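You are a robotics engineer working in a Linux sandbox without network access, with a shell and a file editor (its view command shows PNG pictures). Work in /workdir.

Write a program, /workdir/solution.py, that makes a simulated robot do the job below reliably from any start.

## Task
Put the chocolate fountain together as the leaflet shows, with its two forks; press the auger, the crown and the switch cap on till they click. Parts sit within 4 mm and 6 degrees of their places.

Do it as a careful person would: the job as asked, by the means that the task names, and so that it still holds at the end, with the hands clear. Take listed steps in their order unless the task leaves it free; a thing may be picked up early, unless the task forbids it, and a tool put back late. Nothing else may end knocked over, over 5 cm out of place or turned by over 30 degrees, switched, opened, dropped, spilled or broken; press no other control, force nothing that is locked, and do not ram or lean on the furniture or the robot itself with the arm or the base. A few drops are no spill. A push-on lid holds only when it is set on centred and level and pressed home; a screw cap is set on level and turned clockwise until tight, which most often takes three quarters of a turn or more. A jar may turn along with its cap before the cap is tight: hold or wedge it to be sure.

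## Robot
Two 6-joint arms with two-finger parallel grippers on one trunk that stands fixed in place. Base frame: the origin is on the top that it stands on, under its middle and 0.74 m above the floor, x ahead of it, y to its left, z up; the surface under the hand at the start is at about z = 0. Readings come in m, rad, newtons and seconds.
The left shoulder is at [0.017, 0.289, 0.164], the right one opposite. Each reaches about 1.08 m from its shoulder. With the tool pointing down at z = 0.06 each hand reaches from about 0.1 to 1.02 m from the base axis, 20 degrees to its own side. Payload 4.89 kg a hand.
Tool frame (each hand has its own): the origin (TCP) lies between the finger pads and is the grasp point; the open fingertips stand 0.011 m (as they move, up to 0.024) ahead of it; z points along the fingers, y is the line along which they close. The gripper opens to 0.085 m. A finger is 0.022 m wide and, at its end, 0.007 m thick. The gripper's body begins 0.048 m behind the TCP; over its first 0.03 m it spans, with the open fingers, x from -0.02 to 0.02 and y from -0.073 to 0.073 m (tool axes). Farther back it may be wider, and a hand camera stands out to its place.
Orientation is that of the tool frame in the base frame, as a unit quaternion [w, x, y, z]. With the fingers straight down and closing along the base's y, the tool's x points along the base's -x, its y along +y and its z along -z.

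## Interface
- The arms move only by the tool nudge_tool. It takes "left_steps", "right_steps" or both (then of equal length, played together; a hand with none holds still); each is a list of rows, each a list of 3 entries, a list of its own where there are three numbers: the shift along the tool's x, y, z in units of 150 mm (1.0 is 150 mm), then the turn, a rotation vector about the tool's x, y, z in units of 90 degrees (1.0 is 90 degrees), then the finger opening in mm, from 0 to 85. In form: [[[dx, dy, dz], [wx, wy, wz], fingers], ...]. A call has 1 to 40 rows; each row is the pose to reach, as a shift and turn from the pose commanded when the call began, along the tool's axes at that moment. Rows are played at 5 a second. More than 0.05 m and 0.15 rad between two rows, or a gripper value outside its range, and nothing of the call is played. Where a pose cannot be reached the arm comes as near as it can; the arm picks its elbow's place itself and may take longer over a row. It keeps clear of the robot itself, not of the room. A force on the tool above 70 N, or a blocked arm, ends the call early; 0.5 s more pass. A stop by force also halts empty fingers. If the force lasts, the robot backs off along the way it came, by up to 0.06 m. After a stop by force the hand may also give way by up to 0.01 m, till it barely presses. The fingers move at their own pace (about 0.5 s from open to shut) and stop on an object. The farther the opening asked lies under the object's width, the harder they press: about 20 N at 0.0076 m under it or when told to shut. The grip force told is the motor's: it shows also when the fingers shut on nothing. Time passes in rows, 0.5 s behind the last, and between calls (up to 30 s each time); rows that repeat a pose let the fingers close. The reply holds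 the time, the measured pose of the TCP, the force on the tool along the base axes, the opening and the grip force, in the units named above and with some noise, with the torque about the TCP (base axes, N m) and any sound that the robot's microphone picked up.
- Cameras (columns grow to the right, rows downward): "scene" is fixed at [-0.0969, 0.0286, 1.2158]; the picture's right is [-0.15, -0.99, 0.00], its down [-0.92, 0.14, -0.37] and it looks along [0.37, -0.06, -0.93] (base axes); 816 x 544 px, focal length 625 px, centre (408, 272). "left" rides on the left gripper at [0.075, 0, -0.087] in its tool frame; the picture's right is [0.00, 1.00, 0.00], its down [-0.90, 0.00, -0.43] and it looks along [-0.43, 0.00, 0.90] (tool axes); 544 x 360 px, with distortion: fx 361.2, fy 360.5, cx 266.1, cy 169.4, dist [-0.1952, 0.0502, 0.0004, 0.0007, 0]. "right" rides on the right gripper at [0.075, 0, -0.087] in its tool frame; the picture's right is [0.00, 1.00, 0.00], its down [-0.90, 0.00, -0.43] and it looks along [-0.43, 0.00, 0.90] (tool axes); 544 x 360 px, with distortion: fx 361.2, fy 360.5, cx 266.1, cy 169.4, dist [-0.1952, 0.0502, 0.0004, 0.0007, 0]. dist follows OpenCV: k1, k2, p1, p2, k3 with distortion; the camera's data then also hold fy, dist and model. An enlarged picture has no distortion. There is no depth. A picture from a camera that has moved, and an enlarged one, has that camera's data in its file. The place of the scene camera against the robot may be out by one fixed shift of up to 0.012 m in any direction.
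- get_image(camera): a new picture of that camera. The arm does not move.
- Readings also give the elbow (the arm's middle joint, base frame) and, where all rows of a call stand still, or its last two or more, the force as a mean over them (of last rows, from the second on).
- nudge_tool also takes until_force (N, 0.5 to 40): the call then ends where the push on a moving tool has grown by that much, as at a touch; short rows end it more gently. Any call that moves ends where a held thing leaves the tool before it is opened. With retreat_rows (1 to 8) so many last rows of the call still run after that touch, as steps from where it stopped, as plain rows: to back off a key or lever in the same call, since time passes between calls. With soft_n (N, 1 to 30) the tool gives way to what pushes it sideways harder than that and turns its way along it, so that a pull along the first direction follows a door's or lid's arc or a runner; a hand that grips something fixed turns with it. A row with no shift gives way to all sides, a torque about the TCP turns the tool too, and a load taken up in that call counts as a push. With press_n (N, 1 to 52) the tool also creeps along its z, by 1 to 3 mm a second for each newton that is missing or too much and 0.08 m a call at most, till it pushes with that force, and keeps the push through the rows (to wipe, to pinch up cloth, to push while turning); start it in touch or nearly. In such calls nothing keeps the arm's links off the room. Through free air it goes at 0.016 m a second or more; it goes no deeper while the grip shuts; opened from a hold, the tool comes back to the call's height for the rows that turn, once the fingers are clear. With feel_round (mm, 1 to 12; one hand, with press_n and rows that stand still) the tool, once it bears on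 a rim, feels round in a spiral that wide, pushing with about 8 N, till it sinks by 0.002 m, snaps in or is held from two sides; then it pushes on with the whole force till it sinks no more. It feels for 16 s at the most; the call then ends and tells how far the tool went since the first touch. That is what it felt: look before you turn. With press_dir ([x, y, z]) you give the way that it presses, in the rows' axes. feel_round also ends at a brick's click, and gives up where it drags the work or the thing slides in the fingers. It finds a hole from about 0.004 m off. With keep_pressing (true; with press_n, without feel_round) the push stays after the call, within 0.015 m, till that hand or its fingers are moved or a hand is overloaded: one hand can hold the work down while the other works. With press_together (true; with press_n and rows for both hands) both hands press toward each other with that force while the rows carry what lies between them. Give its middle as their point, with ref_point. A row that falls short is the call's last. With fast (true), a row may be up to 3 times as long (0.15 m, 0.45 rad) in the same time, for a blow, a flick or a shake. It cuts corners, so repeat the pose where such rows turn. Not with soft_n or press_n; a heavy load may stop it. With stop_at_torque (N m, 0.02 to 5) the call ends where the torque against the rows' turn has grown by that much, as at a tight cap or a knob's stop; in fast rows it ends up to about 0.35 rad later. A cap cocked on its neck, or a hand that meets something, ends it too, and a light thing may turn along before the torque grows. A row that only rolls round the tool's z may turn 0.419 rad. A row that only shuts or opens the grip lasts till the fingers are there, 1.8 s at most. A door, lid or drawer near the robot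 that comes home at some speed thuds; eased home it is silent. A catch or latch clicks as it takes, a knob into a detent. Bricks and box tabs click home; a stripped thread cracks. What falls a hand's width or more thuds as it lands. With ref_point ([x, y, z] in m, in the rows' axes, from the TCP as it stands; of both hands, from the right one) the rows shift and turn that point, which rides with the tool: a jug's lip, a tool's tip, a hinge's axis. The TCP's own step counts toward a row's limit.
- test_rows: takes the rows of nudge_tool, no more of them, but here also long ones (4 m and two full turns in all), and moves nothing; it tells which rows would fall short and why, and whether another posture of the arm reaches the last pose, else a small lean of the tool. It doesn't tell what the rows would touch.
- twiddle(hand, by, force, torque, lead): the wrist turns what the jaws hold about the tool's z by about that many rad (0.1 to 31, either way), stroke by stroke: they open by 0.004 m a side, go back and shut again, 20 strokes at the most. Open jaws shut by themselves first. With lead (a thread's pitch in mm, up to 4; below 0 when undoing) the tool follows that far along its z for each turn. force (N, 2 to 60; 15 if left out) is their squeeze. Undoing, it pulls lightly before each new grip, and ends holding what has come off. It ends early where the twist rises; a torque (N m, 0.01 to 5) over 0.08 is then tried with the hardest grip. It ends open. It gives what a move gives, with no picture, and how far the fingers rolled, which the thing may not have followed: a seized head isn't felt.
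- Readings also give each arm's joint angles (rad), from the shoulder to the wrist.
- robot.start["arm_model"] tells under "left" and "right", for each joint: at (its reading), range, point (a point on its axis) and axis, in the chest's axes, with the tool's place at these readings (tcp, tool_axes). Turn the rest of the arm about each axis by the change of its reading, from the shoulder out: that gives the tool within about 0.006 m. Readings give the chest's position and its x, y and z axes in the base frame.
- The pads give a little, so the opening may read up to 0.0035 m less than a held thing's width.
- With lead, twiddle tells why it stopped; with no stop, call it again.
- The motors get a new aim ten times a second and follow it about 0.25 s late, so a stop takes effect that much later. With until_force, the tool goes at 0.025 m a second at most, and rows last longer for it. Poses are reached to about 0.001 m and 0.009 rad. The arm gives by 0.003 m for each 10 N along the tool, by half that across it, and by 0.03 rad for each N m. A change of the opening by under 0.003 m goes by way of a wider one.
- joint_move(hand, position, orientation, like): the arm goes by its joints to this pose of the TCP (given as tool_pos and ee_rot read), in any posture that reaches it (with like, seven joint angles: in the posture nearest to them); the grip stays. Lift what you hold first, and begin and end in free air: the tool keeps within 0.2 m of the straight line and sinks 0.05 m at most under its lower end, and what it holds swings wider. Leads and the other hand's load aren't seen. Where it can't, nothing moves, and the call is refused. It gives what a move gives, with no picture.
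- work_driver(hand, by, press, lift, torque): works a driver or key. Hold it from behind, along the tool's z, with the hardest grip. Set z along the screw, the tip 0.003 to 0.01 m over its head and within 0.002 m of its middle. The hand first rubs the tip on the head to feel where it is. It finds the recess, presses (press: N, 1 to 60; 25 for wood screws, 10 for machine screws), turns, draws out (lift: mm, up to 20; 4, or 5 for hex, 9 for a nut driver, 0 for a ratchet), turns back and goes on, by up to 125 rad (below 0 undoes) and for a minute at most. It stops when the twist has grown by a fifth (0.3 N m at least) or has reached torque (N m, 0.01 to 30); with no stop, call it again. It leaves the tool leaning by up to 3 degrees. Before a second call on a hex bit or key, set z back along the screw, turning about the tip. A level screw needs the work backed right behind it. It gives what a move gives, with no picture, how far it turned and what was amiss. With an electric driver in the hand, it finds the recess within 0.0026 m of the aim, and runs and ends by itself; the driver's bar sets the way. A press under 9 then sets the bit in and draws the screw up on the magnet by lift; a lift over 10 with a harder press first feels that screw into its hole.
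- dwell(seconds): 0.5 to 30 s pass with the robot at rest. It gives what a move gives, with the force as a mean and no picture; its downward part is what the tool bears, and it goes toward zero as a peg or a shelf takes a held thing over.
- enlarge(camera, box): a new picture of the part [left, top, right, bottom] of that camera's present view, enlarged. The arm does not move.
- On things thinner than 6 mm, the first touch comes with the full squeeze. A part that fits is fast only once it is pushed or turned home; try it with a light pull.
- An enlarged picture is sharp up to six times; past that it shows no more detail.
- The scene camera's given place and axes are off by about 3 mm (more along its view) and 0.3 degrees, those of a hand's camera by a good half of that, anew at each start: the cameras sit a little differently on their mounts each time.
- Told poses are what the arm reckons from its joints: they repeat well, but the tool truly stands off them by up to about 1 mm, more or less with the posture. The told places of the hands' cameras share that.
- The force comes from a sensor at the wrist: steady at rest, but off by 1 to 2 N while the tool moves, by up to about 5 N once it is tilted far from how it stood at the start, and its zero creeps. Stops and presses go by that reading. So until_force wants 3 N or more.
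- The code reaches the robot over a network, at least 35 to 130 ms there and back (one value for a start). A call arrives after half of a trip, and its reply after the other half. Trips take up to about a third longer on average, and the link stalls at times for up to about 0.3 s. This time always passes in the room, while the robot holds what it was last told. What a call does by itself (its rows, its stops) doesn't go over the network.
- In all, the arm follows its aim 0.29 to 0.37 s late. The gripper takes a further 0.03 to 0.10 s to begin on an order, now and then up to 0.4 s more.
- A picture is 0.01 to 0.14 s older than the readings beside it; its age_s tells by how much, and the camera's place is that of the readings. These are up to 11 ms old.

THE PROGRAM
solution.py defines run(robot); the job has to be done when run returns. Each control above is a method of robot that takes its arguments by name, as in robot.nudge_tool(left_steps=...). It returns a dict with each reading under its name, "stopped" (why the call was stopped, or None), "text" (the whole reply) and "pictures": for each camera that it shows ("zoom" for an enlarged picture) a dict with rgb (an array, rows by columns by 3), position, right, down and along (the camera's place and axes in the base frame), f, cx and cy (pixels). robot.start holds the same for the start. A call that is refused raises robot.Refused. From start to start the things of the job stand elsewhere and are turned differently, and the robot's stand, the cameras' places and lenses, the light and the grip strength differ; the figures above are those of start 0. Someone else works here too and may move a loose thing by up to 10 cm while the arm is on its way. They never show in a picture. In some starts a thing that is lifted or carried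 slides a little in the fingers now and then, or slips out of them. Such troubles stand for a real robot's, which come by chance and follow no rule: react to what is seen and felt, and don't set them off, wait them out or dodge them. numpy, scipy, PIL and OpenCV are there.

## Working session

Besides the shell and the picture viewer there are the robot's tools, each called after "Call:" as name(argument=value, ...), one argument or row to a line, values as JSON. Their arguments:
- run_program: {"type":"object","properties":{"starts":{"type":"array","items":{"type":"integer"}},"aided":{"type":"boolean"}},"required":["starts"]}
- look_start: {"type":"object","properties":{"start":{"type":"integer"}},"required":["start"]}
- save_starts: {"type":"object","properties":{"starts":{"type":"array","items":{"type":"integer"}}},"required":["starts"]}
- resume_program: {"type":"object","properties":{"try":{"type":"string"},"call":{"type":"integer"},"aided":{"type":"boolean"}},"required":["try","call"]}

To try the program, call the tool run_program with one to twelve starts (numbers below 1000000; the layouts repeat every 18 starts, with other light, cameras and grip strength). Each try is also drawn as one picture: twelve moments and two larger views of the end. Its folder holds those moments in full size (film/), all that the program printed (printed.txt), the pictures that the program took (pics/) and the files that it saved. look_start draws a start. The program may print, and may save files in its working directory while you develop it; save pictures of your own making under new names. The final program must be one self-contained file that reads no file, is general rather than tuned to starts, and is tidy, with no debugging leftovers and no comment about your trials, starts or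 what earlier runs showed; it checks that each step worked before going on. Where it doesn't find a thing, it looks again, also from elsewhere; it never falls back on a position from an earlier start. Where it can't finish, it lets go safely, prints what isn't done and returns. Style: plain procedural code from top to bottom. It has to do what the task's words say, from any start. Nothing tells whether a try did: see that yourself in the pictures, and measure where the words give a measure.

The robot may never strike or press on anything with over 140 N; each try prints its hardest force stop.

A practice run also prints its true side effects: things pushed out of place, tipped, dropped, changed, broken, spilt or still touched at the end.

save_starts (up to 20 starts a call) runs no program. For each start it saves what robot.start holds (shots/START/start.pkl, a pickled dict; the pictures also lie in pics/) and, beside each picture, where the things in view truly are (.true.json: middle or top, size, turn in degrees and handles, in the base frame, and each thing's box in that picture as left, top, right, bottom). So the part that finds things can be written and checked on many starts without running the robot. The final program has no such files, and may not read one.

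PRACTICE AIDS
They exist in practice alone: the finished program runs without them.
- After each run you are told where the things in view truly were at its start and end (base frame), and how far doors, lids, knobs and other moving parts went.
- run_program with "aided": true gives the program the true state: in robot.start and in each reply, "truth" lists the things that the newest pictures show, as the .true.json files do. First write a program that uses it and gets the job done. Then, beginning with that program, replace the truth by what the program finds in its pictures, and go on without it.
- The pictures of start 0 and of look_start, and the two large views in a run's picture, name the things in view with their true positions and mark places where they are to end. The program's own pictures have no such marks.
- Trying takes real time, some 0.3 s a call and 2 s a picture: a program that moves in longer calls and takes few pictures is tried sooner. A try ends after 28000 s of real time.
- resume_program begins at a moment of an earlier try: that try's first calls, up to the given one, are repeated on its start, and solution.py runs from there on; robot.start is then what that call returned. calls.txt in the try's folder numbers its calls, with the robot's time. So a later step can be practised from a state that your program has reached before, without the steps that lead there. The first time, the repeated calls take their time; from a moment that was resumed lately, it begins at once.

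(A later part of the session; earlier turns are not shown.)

```bash
cd /workdir; awk '{printf "%s:%s:%s ", $1,$2,substr($4,1,3)}' runs/034_start191/calls.txt | fold -w 200 | head -60; ls runs/034_start191/pics/*.png | xargs -n1 basename | tr '\n' ' '; cat runs/034_start191/pics/177_zoom.json
```

```text
1:1.3:nud 2:1.3:tes 3:3.6:nud 4:3.6:get 5:3.7:tes 6:6.3:nud 7:6.4:get 8:6.5:tes 9:8.7:nud 10:8.7:get 11:8.8:tes 12:11.3:nud 13:11.3:get 14:11.4:tes 15:14.0:nud 16:15.2:nud 17:15.3:tes 18:18.6:nud 19:1
8.6:get 20:18.7:tes 21:21.3:nud 22:21.4:get 23:21.4:tes 24:23.7:nud 25:23.7:get 26:23.8:tes 27:26.2:nud 28:26.3:get 29:26.3:tes 30:29.0:nud 31:53.3:tes 32:56.5:nud 33:56.6:enl 34:56.6:tes 35:61.3:nud 
36:61.3:enl 37:61.4:tes 38:64.3:nud 39:64.5:tes 40:72.9:nud 41:73.0:enl 42:73.0:tes 43:75.5:nud 44:75.5:enl 45:75.6:tes 46:80.1:nud 47:80.1:enl 48:81.5:tes 49:88.5:nud 50:88.6:tes 51:92.8:nud 52:92.9:
enl 53:93.0:tes 54:96.8:nud 55:96.8:enl 56:97.0:tes 57:103.1:nud 58:103.1:enl 59:103.2:tes 60:107.2:nud 61:107.3:enl 62:107.5:tes 63:116.1:nud 64:119.2:nud 65:119.2:enl 66:140.7:tes 67:145.3:nud 68:14
5.4:tes 69:148.6:nud 70:148.7:enl 71:148.8:tes 72:152.9:nud 73:152.9:enl 74:154.4:tes 75:158.0:nud 76:158.1:enl 77:159.1:nud 78:162.0:nud 79:163.6:nud 80:163.6:enl 81:165.3:nud 82:165.5:tes 83:168.3:n
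ud 84:168.4:enl 85:170.2:nud 86:171.2:nud 87:172.2:nud 88:173.3:dwe 89:176.1:nud 90:177.5:nud 91:178.9:nud 92:181.0:nud 93:181.0:enl 94:182.4:tes 95:185.9:nud 96:186.0:tes 97:188.2:nud 98:188.3:tes 99
:192.7:nud 100:192.8:enl 101:192.8:tes 102:195.1:nud 103:195.3:tes 104:199.1:nud 105:199.2:enl 106:201.4:tes 107:204.7:nud 108:204.7:enl 109:205.8:nud 110:208.6:nud 111:210.1:nud 112:210.1:enl 113:211
.9:nud 114:212.5:tes 115:217.1:nud 116:217.2:enl 117:219.7:nud 118:220.8:nud 119:221.8:nud 120:222.8:dwe 121:227.0:nud 122:228.5:nud 123:230.5:nud 124:230.6:enl 125:232.1:tes 126:234.7:nud 127:234.7:e
nl 128:234.8:tes 129:238.3:nud 130:238.3:enl 131:240.3:tes 132:244.0:nud 133:244.0:enl 134:245.1:nud 135:248.1:nud 136:249.6:nud 137:249.6:enl 138:251.4:nud 139:251.5:tes 140:255.6:nud 141:255.6:enl 1
42:257.6:nud 143:258.6:nud 144:259.6:nud 145:260.7:dwe 146:264.8:nud 147:266.2:nud 148:268.3:nud 149:268.3:enl 150:270.0:tes 151:272.8:nud 152:272.9:enl 153:272.9:tes 154:277.6:nud 155:277.6:enl 156:2
79.6:tes 157:285.3:nud 158:285.3:enl 159:286.4:nud 160:290.2:nud 161:291.7:nud 162:291.8:enl 163:293.6:nud 164:293.8:tes 165:295.9:nud 166:297.3:nud 167:299.0:nud 168:299.2:tes 169:303.7:nud 170:303.8
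:tes 171:307.6:nud 172:307.6:get 173:307.8:tes 174:310.6:nud 175:310.7:tes 176:313.5:nud 177:313.6:get 178:313.7:tes 179:318.1:nud 180:318.2:get 181:323.6:tes 182:327.6:nud 183:327.7:tes 184:329.9:nud
 185:330.0:tes 186:334.4:nud 187:334.5:get 188:334.6:tes 189:340.0:nud 190:340.1:get 191:340.4:tes 192:344.6:nud 193:344.7:tes 194:347.4:nud 195:347.4:get 196:350.0:tes 197:351.8:nud 198:351.9:enl 199
:352.0:tes 200:354.6:nud 201:354.7:enl 202:356.9:tes 203:360.5:nud 204:360.6:tes 205:366.7:nud 206:366.7:enl 207:367.8:nud 208:371.7:nud 209:373.1:nud 210:373.1:enl 211:375.5:nud 212:375.7:tes 213:380
.4:nud 214:380.4:enl 215:381.9:tes 216:385.3:nud 217:385.4:enl 218:387.8:nud 219:388.8:nud 220:389.8:nud 221:390.9:dwe 222:399.5:nud 223:401.8:nud 224:402.9:dwe 225:404.0:nud 226:405.1:nud 227:406.1:n
ud 228:407.8:nud 229:408.9:dwe 230:410.0:nud 231:411.0:nud 232:412.0:nud 233:413.6:nud 234:414.6:nud 235:415.7:nud 236:417.1:nud 237:418.2:nud 238:419.2:nud 239:420.7:nud 240:421.8:nud 241:422.8:nud 2
42:424.3:nud 243:425.3:nud 244:426.4:nud 245:428.2:nud 246:429.2:dwe 247:430.2:nud 248:431.3:nud 249:432.3:nud 250:433.9:nud 251:434.9:nud 252:436.0:nud 253:437.4:nud 254:438.4:nud 255:439.4:nud 256:4
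40.7:nud 257:441.8:nud 258:442.8:nud 259:444.2:nud 260:445.2:nud 261:446.3:nud 262:447.4:nud 263:448.5:nud 264:449.5:nud 265:450.7:nud 266:451.8:nud 267:452.8:nud 268:454.3:nud 269:455.4:nud 270:456.4
:nud 271:457.7:nud 272:458.8:nud 273:459.8:nud 274:461.1:nud 275:462.1:nud 276:463.1:nud 277:464.4:nud 278:465.4:nud 279:466.5:nud 280:467.7:nud 281:468.8:nud 282:470.0:nud 283:471.2:nud 284:472.3:nud
 285:473.3:nud 286:474.8:nud 287:475.9:nud 288:476.9:nud 289:477.9:nud 290:479.0:nud 291:480.1:nud 292:481.5:nud 293:482.5:nud 294:483.6:nud 295:484.9:nud 296:486.0:nud 297:487.0:nud 298:488.2:nud 299
:489.2:nud 300:490.4:nud 301:491.7:nud 302:492.7:nud 303:493.8:nud 304:495.1:nud 305:500.1:nud 306:500.2:tes 307:501.6:nud 308:501.7:enl 309:504.1:nud 310:505.1:dwe 311:513.8:nud 312:516.6:nud 313:517
.7:dwe 314:518.8:nud 315:519.8:nud 316:520.9:nud 317:522.3:nud 318:523.3:nud 319:524.4:nud 320:525.8:nud 321:526.8:nud 322:527.9:nud 323:529.3:nud 324:530.3:nud 325:531.4:nud 326:532.6:nud 327:533.6:n
ud 328:534.7:nud 329:536.4:nud 330:537.5:dwe 331:538.6:nud 332:539.6:nud 333:540.7:nud 334:542.3:nud 335:543.3:nud 336:544.4:nud 337:545.8:nud 338:547.0:nud 339:548.0:nud 340:549.4:nud 341:550.5:nud 3
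42:551.5:nud 343:552.8:nud 344:553.8:nud 345:554.9:nud 346:557.1:nud 347:558.1:dwe 348:559.3:nud 349:560.4:nud 350:561.4:nud 351:562.7:nud 352:563.8:nud 353:564.8:nud 354:566.1:nud 355:567.1:nud 356:5
68.2:nud 357:569.6:nud 358:570.6:nud 359:571.7:nud 360:573.0:nud 361:574.1:nud 362:575.1:nud 363:576.5:nud 364:577.5:nud 365:578.6:nud 366:580.0:nud 367:581.0:nud 368:582.1:nud 369:583.4:nud 370:584.5
:nud 371:585.5:nud 372:587.0:nud 373:588.0:nud 374:589.1:nud 375:590.5:nud 376:591.5:nud 377:592.6:nud 378:593.9:nud 379:595.0:nud 380:596.0:nud 381:597.4:nud 382:598.4:nud 383:599.5:nud 384:600.7:nud
 385:601.8:nud 386:602.8:nud 387:604.1:nud 388:609.8:nud 389:610.2:tes 390:614.5:nud 391:614.5:enl 392:616.7:nud 393:617.8:nud 394:618.8:nud 395:623.1:nud 396:624.5:nud 397:627.0:nud 398:627.2:tes 399
:631.6:nud 400:631.7:tes 401:634.9:nud 402:635.0:get 403:635.1:tes 404:636.9:nud 405:637.0:tes 406:640.2:nud 407:640.3:get 408:640.4:tes 409:644.2:nud 410:644.2:get 411:649.5:nud 412:649.6:tes 413:654
.3:nud 414:654.3:get 415:654.4:tes 416:657.0:nud 417:657.1:get 418:657.1:tes 419:659.4:nud 420:659.4:get 421:659.5:tes 422:662.0:nud 423:662.0:get 424:662.1:tes 425:664.7:nud 426:666.2:nud 427:666.2:t
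es 428:669.3:nud 429:669.3:get 430:669.4:tes 431:672.0:nud 432:672.1:get 433:672.2:tes 434:674.2:nud 435:674.2:get 436:674.3:tes 437:676.8:nud 438:676.8:get 439:676.9:tes 440:679.5:nud 441:693.2:tes 4
42:695.4:nud 443:695.5:tes 444:699.3:nud 445:699.4:enl 446:699.4:tes 447:704.1:nud 448:704.1:enl 449:706.3:tes 450:708.6:nud 451:708.6:get 452:708.7:tes 453:711.0:nud 454:711.2:tes 455:714.8:nud 456:7
14.9:get 457:715.0:tes 458:719.4:nud 459:719.4:get 460:723.6:tes 461:727.1:nud 462:727.1:tes 463:731.0:nud 464:731.0:enl 465:731.1:tes 466:734.2:nud 467:734.2:enl 468:735.4:tes 469:738.1:nud 470:738.1
:enl 471:738.2:tes 472:741.2:nud 473:741.3:enl 474:746.5:tes 475:751.3:nud 476:751.4:enl 477:752.4:nud 478:755.9:nud 479:757.3:nud 480:757.4:enl 481:759.2:nud 482:759.4:tes 483:768.1:nud 484:768.1:enl
 485:770.2:nud 486:771.2:nud 487:772.3:nud 488:773.3:dwe 489:782.0:nud 490:789.3:nud 491:790.8:nud 492:794.2:nud 493:794.3:enl 494:795.6:tes 495:800.4:nud 496:800.5:enl 497:800.6:tes 498:803.4:nud 499
:803.5:tes 500:806.4:nud 501:806.4:enl 502:808.1:tes 503:812.1:nud 504:812.2:tes 505:815.8:nud 506:815.9:enl 507:817.0:nud 508:820.0:nud 509:821.4:nud 510:821.5:enl 511:823.3:nud 512:823.5:tes 513:827
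.1:nud 514:827.2:enl 515:829.5:nud 516:830.5:nud 517:831.6:nud 518:832.6:dwe 519:841.2:nud 520:845.3:nud 521:846.8:nud 522:850.0:nud 523:850.0:enl 524:851.3:tes 525:853.7:nud 526:853.8:enl 527:853.8:t
es 528:858.3:nud 529:858.3:enl 530:860.2:tes 531:865.6:nud 532:865.7:enl 533:866.8:nud 534:869.6:nud 535:871.1:nud 536:871.1:enl 537:872.9:nud 538:873.1:tes 539:877.1:nud 540:877.2:enl 541:879.6:nud 5
42:880.6:nud 543:881.7:nud 544:882.7:dwe 545:891.4:nud 546:892.6:nud 547:894.0:nud 548:896.7:nud 549:896.8:enl 550:898.0:tes 551:901.2:nud 552:901.2:enl 553:901.4:tes 554:906.2:nud 555:906.2:enl 556:9
07.8:tes 557:913.9:nud 558:913.9:enl 559:915.0:nud 560:917.8:nud 561:919.3:nud 562:919.3:enl 563:921.1:nud 564:921.3:tes 565:927.2:nud 566:927.2:enl 567:929.5:nud 568:930.6:nud 569:931.6:nud 570:932.6
:dwe 571:938.9:nud 572:940.4:nud 573:942.4:nud 574:942.5:enl 575:944.1:tes 576:946.9:nud 577:947.0:tes 578:950.6:nud 579:950.7:enl 580:950.8:tes 581:954.6:nud 582:954.6:enl 583:956.6:tes 584:960.6:nud
 585:960.7:enl 586:961.8:nud 587:964.8:nud 588:966.2:nud 589:966.3:enl 590:968.0:nud 591:968.2:tes 592:970.3:nud 593:971.8:nud 594:973.4:nud 595:973.6:tes 596:975.9:nud 597:975.9:get 598:976.0:tes 599
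:978.8:nud 600:978.9:tes 601:982.1:nud 602:982.2:get 603:982.2:tes 604:986.1:nud 605:986.1:get 606:990.9:tes 607:993.1:nud 608:993.1:get 609:993.2:tes 610:996.3:nud 611:996.3:get 612:996.4:tes 613:100
1.0:nud 614:1001.1:get 615:1003.6:tes 616:1006.7:nud 617:1006.8:tes 618:1011.0:nud 619:1011.0:enl 620:1011.1:tes 621:1016.0:nud 622:1016.0:enl 623:1017.7:tes 624:1022.4:nud 625:1022.4:enl 626:1023.5:n
ud 627:1026.5:nud 628:1028.0:nud 629:1028.0:enl 630:1029.8:nud 631:1030.0:tes 632:1033.8:nud 633:1033.9:enl 634:1036.4:nud 635:1037.4:nud 636:1038.4:nud 637:1039.5:dwe 638:1042.4:nud 639:1043.9:nud 64
0:1045.5:nud 641:1045.6:enl 642:1048.0:tes 643:1050.9:nud 644:1051.0:tes 645:1053.2:nud 646:1053.3:tes 647:1057.8:nud 648:1057.8:enl 649:1057.9:tes 650:1061.9:nud 651:1062.0:enl 652:1064.1:tes 653:106
9.7:nud 654:1069.7:enl 655:1070.8:nud 656:1073.7:nud 657:1075.1:nud 658:1075.1:enl 659:1077.9:nud 660:1078.1:tes 661:1080.7:nud 662:1080.8:enl 663:1082.7:nud 664:1083.7:nud 665:1084.8:nud 666:1085.8:d
we 667:1092.5:nud 668:1094.0:nud 669:1096.2:nud 670:1096.3:enl 671:1098.3:tes 672:1102.3:nud 673:1102.4:tes 674:1106.1:nud 675:1106.1:enl 676:1106.2:tes 677:1108.6:nud 678:1108.7:enl 679:1110.4:tes 68
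0:1112.9:nud 681:1112.9:enl 682:1114.0:nud 683:1117.0:nud 684:1118.5:nud 685:1118.5:enl 686:1121.2:nud 687:1121.4:tes 688:1124.6:nud 689:1124.6:enl 690:1126.5:nud 691:1127.5:nud 692:1128.5:dwe 693:113
5.3:nud 694:1136.7:nud 695:1139.0:nud 696:1139.0:enl 697:1139.2:tes 698:1141.8:nud 000_left.png 000_right.png 000_scene.png 004_left.png 008_left.png 011_left.png 014_left.png 022_right.png 025_right.png 029_right.png 032_right.png 039_zoom.png 043_zoom.png 049_zoom.png 052_zoom.png 056_zoom.png 062_zoom.png 066_zoom.png 070_zoom.png 073_zoom.png 078_zoom.png 085_zoom.png 088_zoom.png 092_zoom.png 096_zoom.png 101_zoom.png 111_zoom.png 119_zoom.png 125_zoom.png 128_zoom.png 133_zoom.png 137_zoom.png 146_zoom.png 150_zoom.png 153_zoom.png 156_zoom.png 161_zoom.png 165_zoom.png 174_zoom.png 177_zoom.png 180_zoom.png 184_zoom.png 188_zoom.png 199_left.png 205_left.png 208_left.png 216_right.png 219_right.png 224_right.png 227_zoom.png 231_zoom.png 236_zoom.png 240_zoom.png 245_zoom.png 248_zoom.png 344_zoom.png 431_zoom.png 442_left.png 447_left.png 451_left.png 455_left.png 458_left.png 461_left.png 464_left.png 470_right.png 473_right.png 476_right.png 479_right.png 487_zoom.png 490_zoom.png 493_right.png 498_right.png 502_right.png 507_zoom.png 510_zoom.png 513_zoom.png 516_zoom.png 519_zoom.png 524_zoom.png 528_zoom.png 537_zoom.png 541_zoom.png 546_zoom.png 551_zoom.png 555_zoom.png 559_zoom.png 569_zoom.png 572_zoom.png 575_zoom.png 578_zoom.png 582_zoom.png 586_zoom.png 596_zoom.png 599_zoom.png 602_zoom.png 605_zoom.png 609_zoom.png 613_zoom.png 622_zoom.png 627_zoom.png 630_zoom.png 633_zoom.png 637_zoom.png 645_left.png 650_left.png 653_left.png 657_left.png 660_left.png 663_left.png 668_zoom.png 671_zoom.png 674_zoom.png 678_zoom.png 682_zoom.png 691_zoom.png 698_zoom.png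 701_zoom.png 704_zoom.png 708_zoom.png 712_zoom.png 720_zoom.png 726_zoom.png 729_zoom.png 732_zoom.png 736_zoom.png 740_zoom.png 747_zoom.png {"position": [0.3962, 0.1945, 0.3189], "right": [0.0015, 0.9318, 0.3629], "down": [0.9796, -0.0741, 0.1864], "along": [0.2006, 0.3552, -0.9131], "f": 940.2, "cx": 257.3, "cy": 168.1, "age_s": 0.022}
```

```bash
cd /workdir; python3 -c "
from PIL import Image, ImageDraw
n='174_zoom 188_zoom 227_zoom 231_zoom 236_zoom 240_zoom 245_zoom 248_zoom 344_zoom 431_zoom 442_left 487_zoom'.split()
W=Image.new('RGB',(544*3,360*4))
for k,x in enumerate(n):
    im=Image.open(f'runs/034_start191/pics/{x}.png').convert('RGB'); im.thumbnail((544,360)); ImageDraw.Draw(im).text((4,4),x,fill=(255,255,0)); W.paste(im,(544*(k%3),360*(k//3)))
W.save('dev/m191.png')"
```

```text
(no output)
```

View /workdir/dev/m191.png

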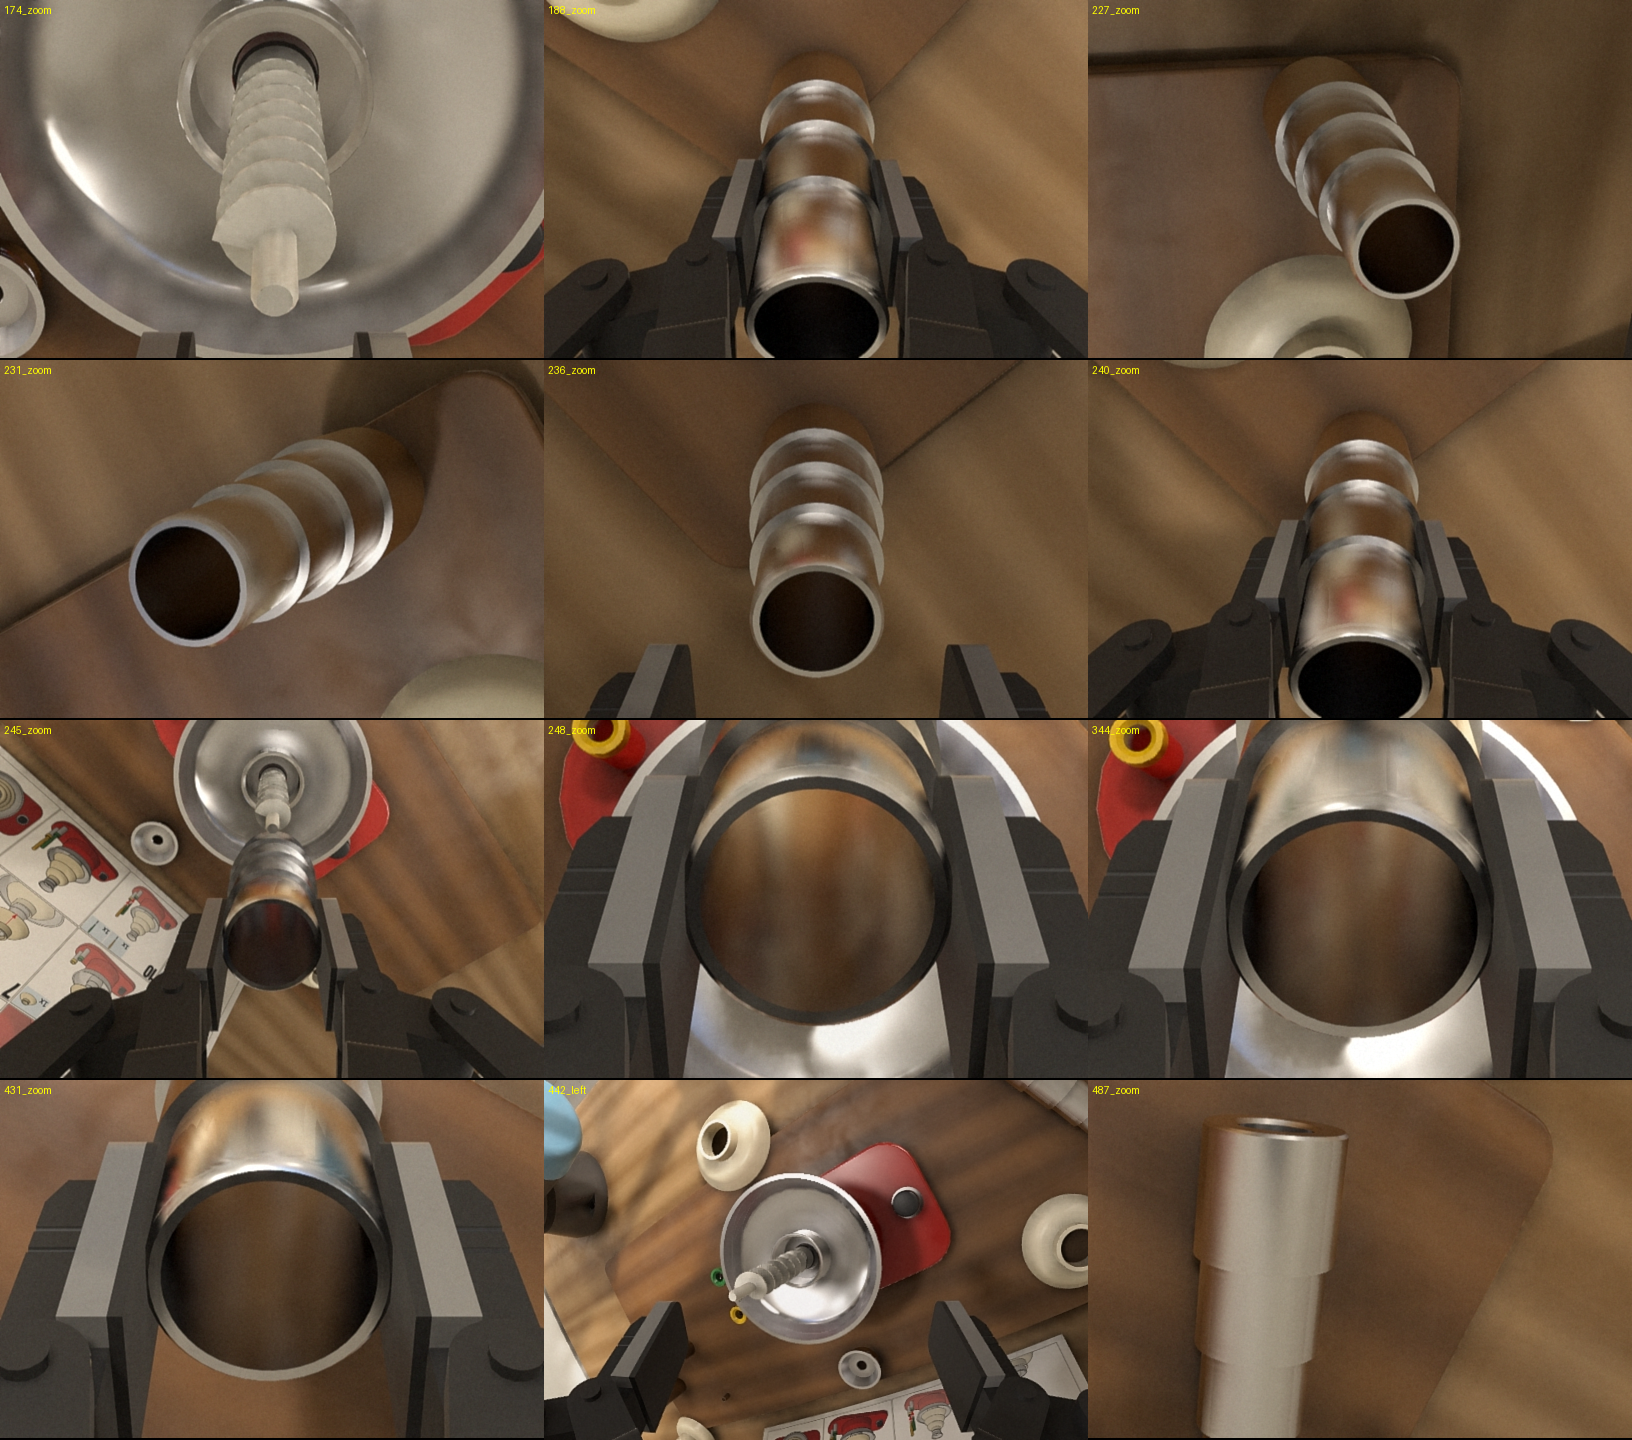

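```bash
cd /workdir; cat src/70_grasp.py; sed -n 150,413p src/40_vision.py
```

```text
# ---------------------------------------------------------------------------
# Choosing grasps
# ---------------------------------------------------------------------------

# The bands that the pads may hold, as (radius, from height, to height) in mm.
BANDS = {"cap": [(13, 0, 14.7)], "basin": [(26.4, 4, 28)], "auger": [(4, 104, 125)],
         "tower": [(14.75, 100, 130), (17.25, 72, 100), (19.75, 42, 72)], "large tier": [(24.1, 18.3, 32)],
         "middle tier": [(21.7, 18.3, 32)], "small tier": [(19.2, 18.3, 32)],
         "crown": [(25, 22, 23), (18.7, 0, 11)], "fork": [(6, 84, 118), (5.7, 66, 88), (4.5, 44, 64)]}
BEST_TILT = {"basin": 20, "large tier": 40, "middle tier": 30, "small tier": 30}
SPARE = 0.012       # how much wider than a part the fingers open
SPINS = yawed(np.arange(0, 360, 10))
GROUND = ("table", "board", "base")
SHUNNED = []        # tool poses at which a grasp has failed
NO_WAY = {hand: [] for hand in SIDE}    # places to which each hand has found no way

# Grasps are kept that clear the ground by this much where the part stands, lies and is upside down.
ANY = -np.inf
GROUND_NEEDS = np.array([(ANY, 7, ANY), (ANY, 4, ANY), (ANY, 2.5, ANY), (ANY, 1.7, ANY), (ANY, ANY, ANY),
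                         (2.5, ANY, ANY), (4, ANY, ANY), (7, ANY, ANY), (-0.5, 2.2, ANY), (2.2, 2.2, ANY),
                         (4, 4, ANY), (ANY, 2.2, 2.2)]) * MM


def over_ground(name, balls, lean):
    """How high sets of balls in a part's frame are over the ground when the part rests at a lean."""
    upward = turn([0, np.radians(lean), 0])[:, 2]
    return ((balls[..., :3] - height(name) / 2 * UP) @ upward - balls[..., 3]).min(1) + resting_height(name, lean)


@lru_cache(None)
def grasps(name):
    """Ways to hold a part, the best first: their merits, widths and the tool's poses in the part's frame."""
    found, small = [], half_size(name) < 0.03
    for band, (r, low, high) in enumerate(np.array(BANDS[PIECES[name][0][0]]) * MM):
        tip, touch = tip_reach(2 * r), np.linspace(low, high, 15)[:, None] * UP
        aims = np.array([(x, 0, -depth) for x in range(-8 - 2 * small, 9 + 2 * small)
                         for depth in (*range(2, 10), *range(10, 24, 2))]) * MM + tip * UP
        for tilt in range(-160, 161, 10) if small else range(-130, 131, 10):
            axes = TOOL_DOWN @ turn([0, np.radians(tilt), 0])
            places = (low + high) / 2 * UP - aims @ axes.T
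            x, _, z = ((touch - places[:, None]) @ axes).transpose(2, 0, 1)
            inside = np.minimum(0.011 - abs(x), np.minimum(tip - z, z - tip + 0.035))
            balls = placed(hand_balls(round(2 * r + 0.005, 3)), (places, np.broadcast_to(axes, (len(places), 3, 3))))
            gaps = gap_to({name: (NOWHERE, EYE)}, balls)
            merits = (np.minimum((inside > MM).mean(1) * (high - low), 0.022) / 0.012
                      + np.minimum(inside.max(1), 0.007) / 0.005 + aims[:, 2] / 0.1 - abs(aims[:, 0]) / 0.04
                      + np.minimum(gaps / 0.002 - 1.2, 0) - abs(tilt - BEST_TILT.get(name, 0)) / 60 - 0.3 * band)
            merits[(gaps < 1.4 * MM) | (inside.max(1) < min(4 * MM, r / 2 + 0.1 * MM))] = -np.inf
            lows = np.stack([over_ground(name, balls * [np.sign(tilt + 1), 1, 1, 1], lean)
                             for lean in steady_leans(name)], -1)
            clear = np.all(lows > GROUND_NEEDS[:, None], -1)
            if small and 80 <= abs(tilt) <= 110:
                clear = np.r_[clear, clear[0] & (aims[:, 0] * [[1], [-1]] > 9.5 * MM)]
            chosen = set(np.argmax(np.where(clear, merits, -np.inf), 1)[clear.any(1)])
            found += [(merits[k], 2 * r, places[k], axes) for k in chosen if np.isfinite(merits[k])]
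    merits, widths, places, axes = (np.array(column) for column in zip(*sorted(found, key=lambda grasp: -grasp[0])))
    return merits, widths, (places, axes)


def round_about(pose, tool):
    """The tool's poses for a grasp at every bearing round a part."""
    level = unit(np.cross(UP, pose[1][:, 2]) + 1e-9 * EYE[1])
    axes = np.stack([np.cross(level, pose[1][:, 2]), level, pose[1][:, 2]], -1)
    return compose((pose[0], (axes if lean_of(pose) > 5 else pose[1]) @ SPINS), tool)


def lifted(pose, rise):
    return pose[0] + rise * UP, pose[1]


def ease(hands, poses, width, things, rise):
    """For each hand, how well it can come straight down to each pose and leave again; -inf if it can't."""
    joints = np.array([[solve_joints(hand, lifted(poses, up)) for up in (0, rise)] for hand in hands])
    solved = np.isfinite(joints).all((1, 3))
    corners = hand_balls(round(width, 3))[::5]
    usable = solved.any(0) & ((poses[0][:, 2:] + poses[1][:, 2] @ corners[:, :3].T - corners[:, 3]).min(1) > 0)
    gaps = np.full(len(usable), 0.015)
    for up, opening in [(0, width)] + [(up, width + SPARE) for up in np.linspace(0, rise, 2 + int(rise / 0.025))]:
        balls = placed(hand_balls(round(opening, 3)), lifted(picked(poses, usable), up))
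        gaps[usable] = np.minimum(gaps[usable], np.minimum(
            gap_to({name: things[name] for name in things if name not in GROUND}, balls, 0.015),
            2 * gap_to({name: things[name] for name in things if name in GROUND}, balls, 0.008)))
        usable &= gaps > 0.003
    merits = np.full(solved.shape, -np.inf)
    for hand, angles, good, own_merits in zip(hands, joints, solved & usable, merits):
        if good.any():
            room = np.min([np.minimum(arm_gap(hand, level[good]), gap_to_parked(hand, level[good]) - 0.015)
                           for level in angles], 0)
            margin = np.minimum(angles - JOINT_LOW, JOINT_HIGH - angles)[:, good].min((0, 2))
            space = np.log(gaps[good] / 0.015) + 1.5 * np.log(np.maximum(room, MM) / 0.05)
            posture = np.minimum(margin, 0.5) - 0.5 - 0.15 * abs(angles[0, good, 5])
            barred = sum(np.linalg.norm(poses[0][good] - place, axis=1) < 0.1 for place in NO_WAY[hand])
            own_merits[good] = np.where(room > 0.018, space + posture - barred, -np.inf)
    for place, axes in SHUNNED:
        merits -= 2 * ((np.linalg.norm(poses[0] - place, axis=1) < 0.02) & (np.abs(poses[1] - axes).max((1, 2)) < 0.45))
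    return merits


def access(name, pose, things, rise=0.06, wanted=True):
    """The ease of the wanted grasps on a part in some pose, by hand, grasp and bearing."""
    _, widths, tools = grasps(name)
    merits = np.full((len(SIDE), len(widths), len(SPINS)), -np.inf)
    for width in np.unique(widths):
        alike = np.flatnonzero((widths == width) & wanted)
        for some in (alike[first:first + 20] for first in range(0, len(alike), 20)):
            poses = joined(*(round_about(pose, picked(tools, k)) for k in some))
            merits[:, some] = ease(SIDE, poses, width, things, rise).reshape(len(SIDE), len(some), -1)
    return merits


def turning_cost(name):
    """What it costs in merit to turn a part about its axis; only a fork shows its bearing."""
    return 2.0 if "fork" in name else 0.1


def best_plan(name, takes, goal, puts):
    """The best way to bring a part from where it is to a goal, given its access at both."""
    merits, widths, tools = grasps(name)
    totals = merits[:, None] + takes + np.maximum(puts, puts.max(2, keepdims=True) - turning_cost(name))
    hand, grasp, spin = np.unravel_index(np.argmax(totals), totals.shape)
    tool = picked(round_about(WORLD[name], picked(tools, grasp)), spin)
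    return {"merit": totals.max(), "name": name, "hand": list(SIDE)[hand], "width": widths[grasp],
            "tool": compose(invert(WORLD[name]), tool), "goal": goal}


def free_spots(name, centre, things, kept_free=()):
    """A few level places with plenty of room and far from the table's edge, the better and nearer ones first."""
    size, board = half_size(name), WORLD["board"]
    spots = board[0] + grid(np.arange(-0.26, 0.25, 0.02), np.arange(-0.5, 0.51, 0.02), 0.03) @ board[1].T
    spots = spots[(abs(past_edge(spots)) > size + 0.005) & (spots[:, 1] > ARM_FOOT["right"][1] + size)]
    gaps = [distance_to(other, pose, spots) for other, pose in things.items() if other not in ("table", "board")]
    gaps += [np.linalg.norm((spots - point)[:, :2], axis=1) - 0.13 for point in (*ARM_FOOT.values(), *kept_free)]
    room = np.min(gaps, 0) - size
    merits = np.where(room > 0.012, np.minimum(room, 0.07), -np.inf)
    merits += 0.03 * (past_edge(spots) < 0) - 0.05 * np.linalg.norm(spots - centre, axis=1)
    for _ in range(6):
        best = np.argmax(merits)
        if np.isfinite(merits[best]):
            yield spots[best]
        merits[np.linalg.norm(spots - spots[best], axis=1) < 0.12] = -np.inf


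def resting_goals(name, spot):
    """The poses in which a part can be left at a spot, the upright one first."""
    axes = np.r_[[UP], axes_at(steady_leans(name)[1], 8)][("fork" in name):]
    return [picked(resting_poses(name, spot[None], axis), 0) for axis in axes]


    "leaflet": ([[0.6 * LEAFLET_SIDE + [0, LEAFLET_HALF, 0], [0, LEAFLET_HALF, 0.002], [0, -LEAFLET_HALF, 0.002],
                  0.6 * LEAFLET_SIDE - [0, LEAFLET_HALF, 0]]],
                [[0.004, y, 0.008] for y in np.linspace(-0.2, 0.2, 12)]),
    "board": ([[[x, y, BOARD_TOP] for x, y in BOARD_HALF * [[1, 1], [1, -1], [-1, -1], [-1, 1], [1, 1]]]],
              [[0, 0.3, BOARD_TOP], [0, -0.3, BOARD_TOP]]),
    "back wall": ([[[0, -0.55, 0], [0, 0.55, 0]]], [[0, y, 0.025] for y in np.linspace(-0.55, 0.55, 12)]),
    "side wall": ([[[-0.25, 0, 0], [0.3, 0, 0]]], [[x, 0, 0.025] for x in np.linspace(-0.25, 0.3, 12)]),
}


def hidden_by(corners, points, eye):
    """Whether a round body stands between points and the eye, all in its own frame."""
    ray = unit(eye - points)
    rise = np.where(abs(ray[:, 2:]) < 1e-5, 1e-5, ray[:, 2:])
    (r, z), (dr, dz) = corners[:, :2].T, (np.roll(corners, -1, 0) - corners)[:, :2].T
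    slope = (ray[:, :2] / rise)[:, None]
    start, along = points[:, None, :2] + slope * (z - points[:, 2:])[..., None], slope * dz[:, None]
    a, b, c = (along ** 2).sum(-1) - dr ** 2, (start * along).sum(-1) - r * dr, (start ** 2).sum(-1) - r ** 2
    with np.errstate(invalid="ignore", divide="ignore"):
        shares = (-b + np.sqrt(b * b - a * c) * [[[1]], [[-1]]]) / a
        return ((shares >= 0) & (shares <= 1) & ((z + shares * dz - points[:, 2:]) / rise > 0.5 * MM)).any((0, 2))


def round_outline(piece, eye):
    """The rims and flanks of a round piece as seen from an eye in its frame: points, tangents and weights."""
    corners = PROFILES[piece]
    bearing, distance = np.arctan2(eye[1], eye[0]), max(np.hypot(*eye[:2]), 1e-6)
    found = []
    sides = (np.roll(corners, -1, 0) - corners)[:, :2]
    for (r, z, weight), (dr, dz), (dr_before, dz_before) in zip(corners, sides, np.roll(sides, 1, 0)):
        if weight:
            angles = bearing + np.linspace(0, 2 * np.pi, 30 + int(r / MM), endpoint=False)
            x, y = np.cos(angles), np.sin(angles)
            out, up = x * eye[0] + y * eye[1] - r, eye[2] - z
            shows = (weight > 0) | ((out * dz - up * dr) * (out * dz_before - up * dr_before) < 0)
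            weights = np.full(len(x), abs(weight) * np.sqrt(r) * 12 / len(x))
            found.append(np.c_[r * x, r * y, z + 0 * x, -y, x, 0 * x, weights][shows])
        if abs(dz) > 2 * MM and r > 0 and abs(r + (eye[2] - z) * dr / dz) < distance:
            length = np.hypot(dr, dz)
            count = 1 + int(length / 0.003)
            shares = (np.arange(count) + 0.5)[:, None] / count
            for angle in bearing + np.array([1, -1]) * np.arccos((r + (eye[2] - z) * dr / dz) / distance):
                spoke = np.array([np.cos(angle), np.sin(angle), 0])
                flank = dr * spoke + dz * UP
                found.append(np.c_[r * spoke + z * UP + shares * flank, np.tile(flank / length, (count, 1)),
                                   np.full(count, 10 * length / count)])
    found = np.concatenate(found)
    found[:, 6] *= np.linalg.norm(np.cross(found[:, 3:6], unit(eye - found[:, :3])), axis=1)
    return found[~hidden_by(corners, found[:, :3], eye)]


def straight_outline(name):
    found = []
    for corners in np.array(STRAIGHT[name][0], float):
        for start, end in zip(corners, corners[1:]):
            points = np.linspace(start, end, int(np.linalg.norm(end - start) / 0.012))[1:-1]
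            found.append(np.c_[points, np.tile(unit(end - start), (len(points), 1)), np.ones(len(points))])
    return np.concatenate(found)


def outline(name, pose, eye):
    local_eye = (eye - pose[0]) @ pose[1]
    found = np.concatenate([straight_outline(name)] if name in STRAIGHT else
                           [round_outline(piece, local_eye - offset) + np.r_[offset, 0, 0, 0, 0]
                            for piece, offset in PIECES[name]])
    return pose[0] + found[:, :3] @ pose[1].T, found[:, 3:6] @ pose[1].T, found[:, 6]


def unobstructed(points, eye, things):
    """Whether the lines of sight pass the things."""
    clear = np.ones(len(points), bool)
    for name, pose in things.items():
        local, local_eye = (points - pose[0]) @ pose[1], (eye - pose[0]) @ pose[1]
        for planes in BODIES.get(name, ()):
            here, there = (ends @ planes[:, :3].T - planes[:, 3] + 2.5 * MM for ends in (local, local_eye))
            shares = here / np.where(here == there, 1e-9, here - there)
            clear &= np.where(here > there, shares, 0).max(1) >= np.where(here > there, 1, np.minimum(shares, 1)).min(1)
        for piece, offset in PIECES.get(name, ()):
            centre = offset + height(piece) / 2 * UP - local
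            aside = np.linalg.norm(np.cross(centre, unit(local_eye - local)), axis=1)
            near = aside < np.hypot(radius(piece), height(piece) / 2)
            if near.any():
                clear[near] &= ~hidden_by(PROFILES[piece], local[near] - offset, local_eye - offset)
    return clear


def evenly(rows, weights, count):
    marks = np.cumsum(weights)
    return rows[np.searchsorted(marks, (np.arange(count) + 0.5) / count * marks[-1])]


@lru_cache(None)
def templates(piece):
    """Edge points, their tangents and surface points, for eyes 0, 4, ... 180 degrees off the axis toward x."""
    corners = PROFILES[piece]
    skin = []
    for start, end in zip(corners[:, :2], np.roll(corners[:, :2], -1, 0)):
        count = 1 + int(np.linalg.norm(end - start) * (start[0] + end[0]) / 2 / radius(piece) * 1500)
        r, z = (start + RANDOM.uniform(0.15, 0.85, (count, 1)) * (end - start)).T
        angles = RANDOM.uniform(0, 2 * np.pi, count)
        dr, dz = unit(end - start)
        skin.append(np.c_[r * np.cos(angles), r * np.sin(angles), z, dz * np.cos(angles), dz * np.sin(angles),
                          np.full(count, -dr)])
    skin = np.concatenate(skin)
    edges, faces = [], []
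    for angle in np.radians(np.arange(0, 181, 4)):
        toward = np.array([np.sin(angle), 0, np.cos(angle)])
        eye = 0.35 * toward + height(piece) / 2 * UP
        found = round_outline(piece, eye)
        edges.append(evenly(found[:, :6], found[:, 6], 72))
        faces.append(evenly(skin[:, :3], abs(skin[:, 3:] @ toward) * ~hidden_by(corners, skin[:, :3], eye), 24))
    return np.float32(edges), np.float32(faces)


def posed_templates(name, poses, eye, every):
    """Edge points, tangents and surface points in the room, for a batch of poses."""
    places, axes = poses
    if name in STRAIGHT:
        edges, faces = straight_outline(name)[None, ::every], np.array(STRAIGHT[name][1])[None]
    else:
        z, toward = axes[..., 2], unit(eye - middle(name, poses))
        y = unit(np.cross(z, toward) + 1e-7)
        axes = np.stack([np.cross(y, z), y, z], -1)
        index = np.round(degrees_between(z, toward) / 4).astype(int)
        edges, faces = (table[:, ::every][index] for table in templates(PIECES[name][0][0]))
    places, axes = np.float32(places[:, None]), np.float32(axes.transpose(0, 2, 1))
    edges, faces = np.float32(edges), np.float32(faces)
    return places + edges[..., :3] @ axes, edges[..., 3:6] @ axes, places + faces @ axes


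def rate(name, poses, views, grain, every=1):
    """How well each pose agrees with the pictures' edges and colours, at a coarseness in metres."""
    if name == "base":
        pieces = PIECES[name] + [(part, (WORLD[part][0] - WORLD[name][0]) @ WORLD[name][1]) for part in MOUNTED[:2]]
        return sum(rate(piece, (poses[0] + poses[1] @ offset, poses[1]), views, grain, every)
                   for piece, offset in pieces) / len(pieces)
    sums = np.zeros((4, len(poses[0])))
    for view in views:
        columns, rows, depths = project(view, poses[0])
        margin = 9999 if name in STRAIGHT else view["f"] * 0.1 / depths
        high, wide = np.array(view["blocked"].shape) / 2
        near = np.flatnonzero((abs(columns - wide) < wide + margin) & (abs(rows - high) < high + margin))
        if not len(near):
            continue
        blur = float(2 ** np.clip(np.round(np.log2(grain * view["f"] / np.median(depths[near]))), 0, 4))
        for batch in np.array_split(near, 1 + len(near) // 4000):
            points, tangents, faces = posed_templates(name, picked(poses, batch), camera(view)[0], every)
            at, ahead, on_face = project(view, points), project(view, points + tangents * MM), project(view, faces)
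            du, dv = ahead[0] - at[0], ahead[1] - at[1]
            field, seen = sample(edge_map(view, blur), *at[:2]), in_sight(view, *at)
            agree = (field[..., 0] * (dv * dv - du * du) - field[..., 1] * 2 * du * dv) / (du * du + dv * dv + 1e-9)
            face_seen = in_sight(view, *on_face)
            tint = sample(colour_map(view, COLOURS[name]), *on_face[:2]) if name in COLOURS else 1
            counted = seen + 0.5 * (sample(view["blocked"], *at[:2], cv2.INTER_NEAREST) == BLANK)
            sums[:, batch] += (agree * seen).mean(1), counted.mean(1), (tint * face_seen).mean(1), face_seen.mean(1)
    return sums[0] / (sums[1] + 0.1 + 0.07 * len(views)) * (0.25 + 0.75 * sums[2] / (sums[3] + 0.01))


def slack(shift, lean=0.0, spin=0.0, axes=EYE):
    """How far a pose may be off, as columns of (shift, turn); the angles are in degrees."""
    sizes = np.r_[np.ones(3) * shift, np.radians(np.r_[np.ones(2) * lean, spin])]
    return np.kron(np.eye(2), axes) * sizes


def nudged(pose, change, pivot):
    spin = turn(change[..., 3:])
    return pivot + change[..., :3] + spin @ (pose[0] - pivot), spin @ pose[1]


def pivot_of(name, pose):
    return middle(name, pose) if name in PIECES else pose[0]


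def climb(name, pose, views, freedom, grains, pivot=None):
    """Random search round a pose, ever finer; gives the best pose and its rating."""
    pivot = pivot_of(name, pose) if pivot is None else pivot
    best, spread = np.zeros(6), np.eye(6)
    for grain in np.repeat(grains, 2):
        tries = best + np.r_[np.zeros((1, 6)), RANDOM.normal(size=(250, 6)) @ spread]
        ratings = rate(name, nudged(pose, tries @ freedom.T, pivot), views, grain)
        order = np.argsort(0.004 * (tries ** 2).sum(1) - ratings)[:25]
        best, spread = tries[order[:4]].mean(0), (tries[order] - tries[order].mean(0)).T
        spread = np.linalg.cholesky(spread @ spread.T / 25 + 1e-4 * np.eye(6)).T
    return nudged(pose, freedom @ best, pivot), ratings[order[0]]


def edges_across(name, pose, view, reach, things):
    """Looks across the outline; gives its points, normals and weights, and the offsets and strengths of edges."""
    eye = camera(view)[0]
    points, tangents, weights = outline(name, pose, eye)
    keep = in_sight(view, *project(view, points))
    share = weights[keep].sum() / weights.sum()
    if share < 0.15:
        return None
    keep[keep] = unobstructed(points[keep], eye, things)
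    if keep.sum() < 12:
        return None
    points, tangents, weights = points[keep], tangents[keep], weights[keep] / weights.sum()
    normals = unit(np.cross(tangents, points - eye))
    pixel = np.median(project(view, points)[2]) / view["f"]
    step = max(0.6 * pixel, 0.08 * MM)
    offsets = np.arange(-int(reach / step) - 6, int(reach / step) + 7) * step
    probes = (points[:, None, None] + offsets[:, None, None] * normals[:, None, None]
              + np.linspace(-1, 1, 5)[:, None] * min(3 * pixel, 1.2 * MM) * tangents[:, None, None])
    values = sample(view["log"], *project(view, probes)[:2]).mean(2)
    slopes = np.linalg.norm(values[:, 3:] - values[:, :-3], axis=-1)
    before, here, after = slopes[:, :-2], slopes[:, 1:-1], slopes[:, 2:]
    peaks = (here > before) & (here >= after)
    where = offsets[2:-3] + step * (0.5 + (after - before) / np.maximum(4 * here - 2 * before - 2 * after, 1e-9))
    return points, normals, weights, np.where(peaks, where, 1.0), peaks * here ** 2 / (here ** 2 + 0.07 ** 2), pixel


def mount_gains(view, points, normals):
    """How far points seem to move along the normals for each unit of the camera mount's slack."""
    eye, axes = camera(view)
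    return np.c_[normals @ axes.T, np.cross(points - eye, normals) @ axes.T] * -MOUNT_SLACK


def fit(name, pose, views, freedom, pivot=None, mount_of=None):
    """Least squares on the nearest edges; gives the pose and the share of the outline that lies on edges.

    Each picture may be a little off by itself.  With `mount_of` (a hand), that camera's mount is fitted as well."""
    pivot = pivot_of(name, pose) if pivot is None else pivot
    things = {**WORLD, **{held: compose(tool_now(hand), grip) for hand, (held, grip) in HELD.items()}}
    things = {other: things[other] for other in things
              if other not in (name, "table", "back wall", "side wall") and name not in dict(PIECES.get(other, ()))}
    sights = [pivot - camera(view)[0] for view in views]
    wobbles = [frame_along(unit(sight)) * [0.3 * MM * (len(views) > 1), 0.3 * MM * (len(views) > 1),
                                           0.1 * MM / radius(name) * np.linalg.norm(sight) * (not mount_of)]
               for sight in sights]
    solution, fitted, quality = np.zeros(12 + 3 * len(views)), pose, 0.0
    if mount_of:
        solution[6:12] = MOUNT[mount_of] / MOUNT_SLACK
    for reach in (2 * MM, 1 * MM, 0.6 * MM):
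        found = []
        for k, (view, wobble) in enumerate(zip(views, wobbles)):
            own = slice(12 + 3 * k, 15 + 3 * k)
            edges = edges_across(name, (fitted[0] + wobble @ solution[own], fitted[1]), view, reach, things)
            if edges:
                points, normals, *rest = edges
                gains = np.zeros((len(points), len(solution)))
                gains[:, :6] = np.c_[normals, np.cross(points - pivot, normals)] @ freedom
                gains[:, 6:12] = mount_gains(view, points, normals) * bool(mount_of)
                gains[:, own] = normals @ wobble
                found.append((gains, gains @ solution, *rest))
        if not found:
            return pose, 0.0
        for width in reach * np.array([0.6, 0.5, 0.4, 0.3, 0.3]):
            matrix, pull, matched = np.eye(len(solution)), np.zeros(len(solution)), np.zeros(2)
            for gains, before, weights, where, strengths, pixel in found:
                wanted = where + before[:, None]
                misses = (wanted - (gains @ solution)[:, None]) / np.hypot(width, pixel / 2)
                votes = strengths * np.exp(-0.5 * misses ** 2)
                trust = 40 * weights / (votes.sum(1) + 0.15) / ((0.25 * MM) ** 2 + pixel ** 2 / 4)
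                matrix += gains.T @ (gains * (trust * votes.sum(1))[:, None])
                pull += gains.T @ (trust * (votes * wanted).sum(1))
                matched += weights @ votes.max(1), weights.sum()
            solution, quality = np.linalg.solve(matrix, pull), matched[0] / (matched[1] + 0.05)
        fitted = nudged(pose, freedom @ solution[:6], pivot)
        if mount_of:
            MOUNT[mount_of] = solution[6:12] * MOUNT_SLACK
    return fitted, quality
```

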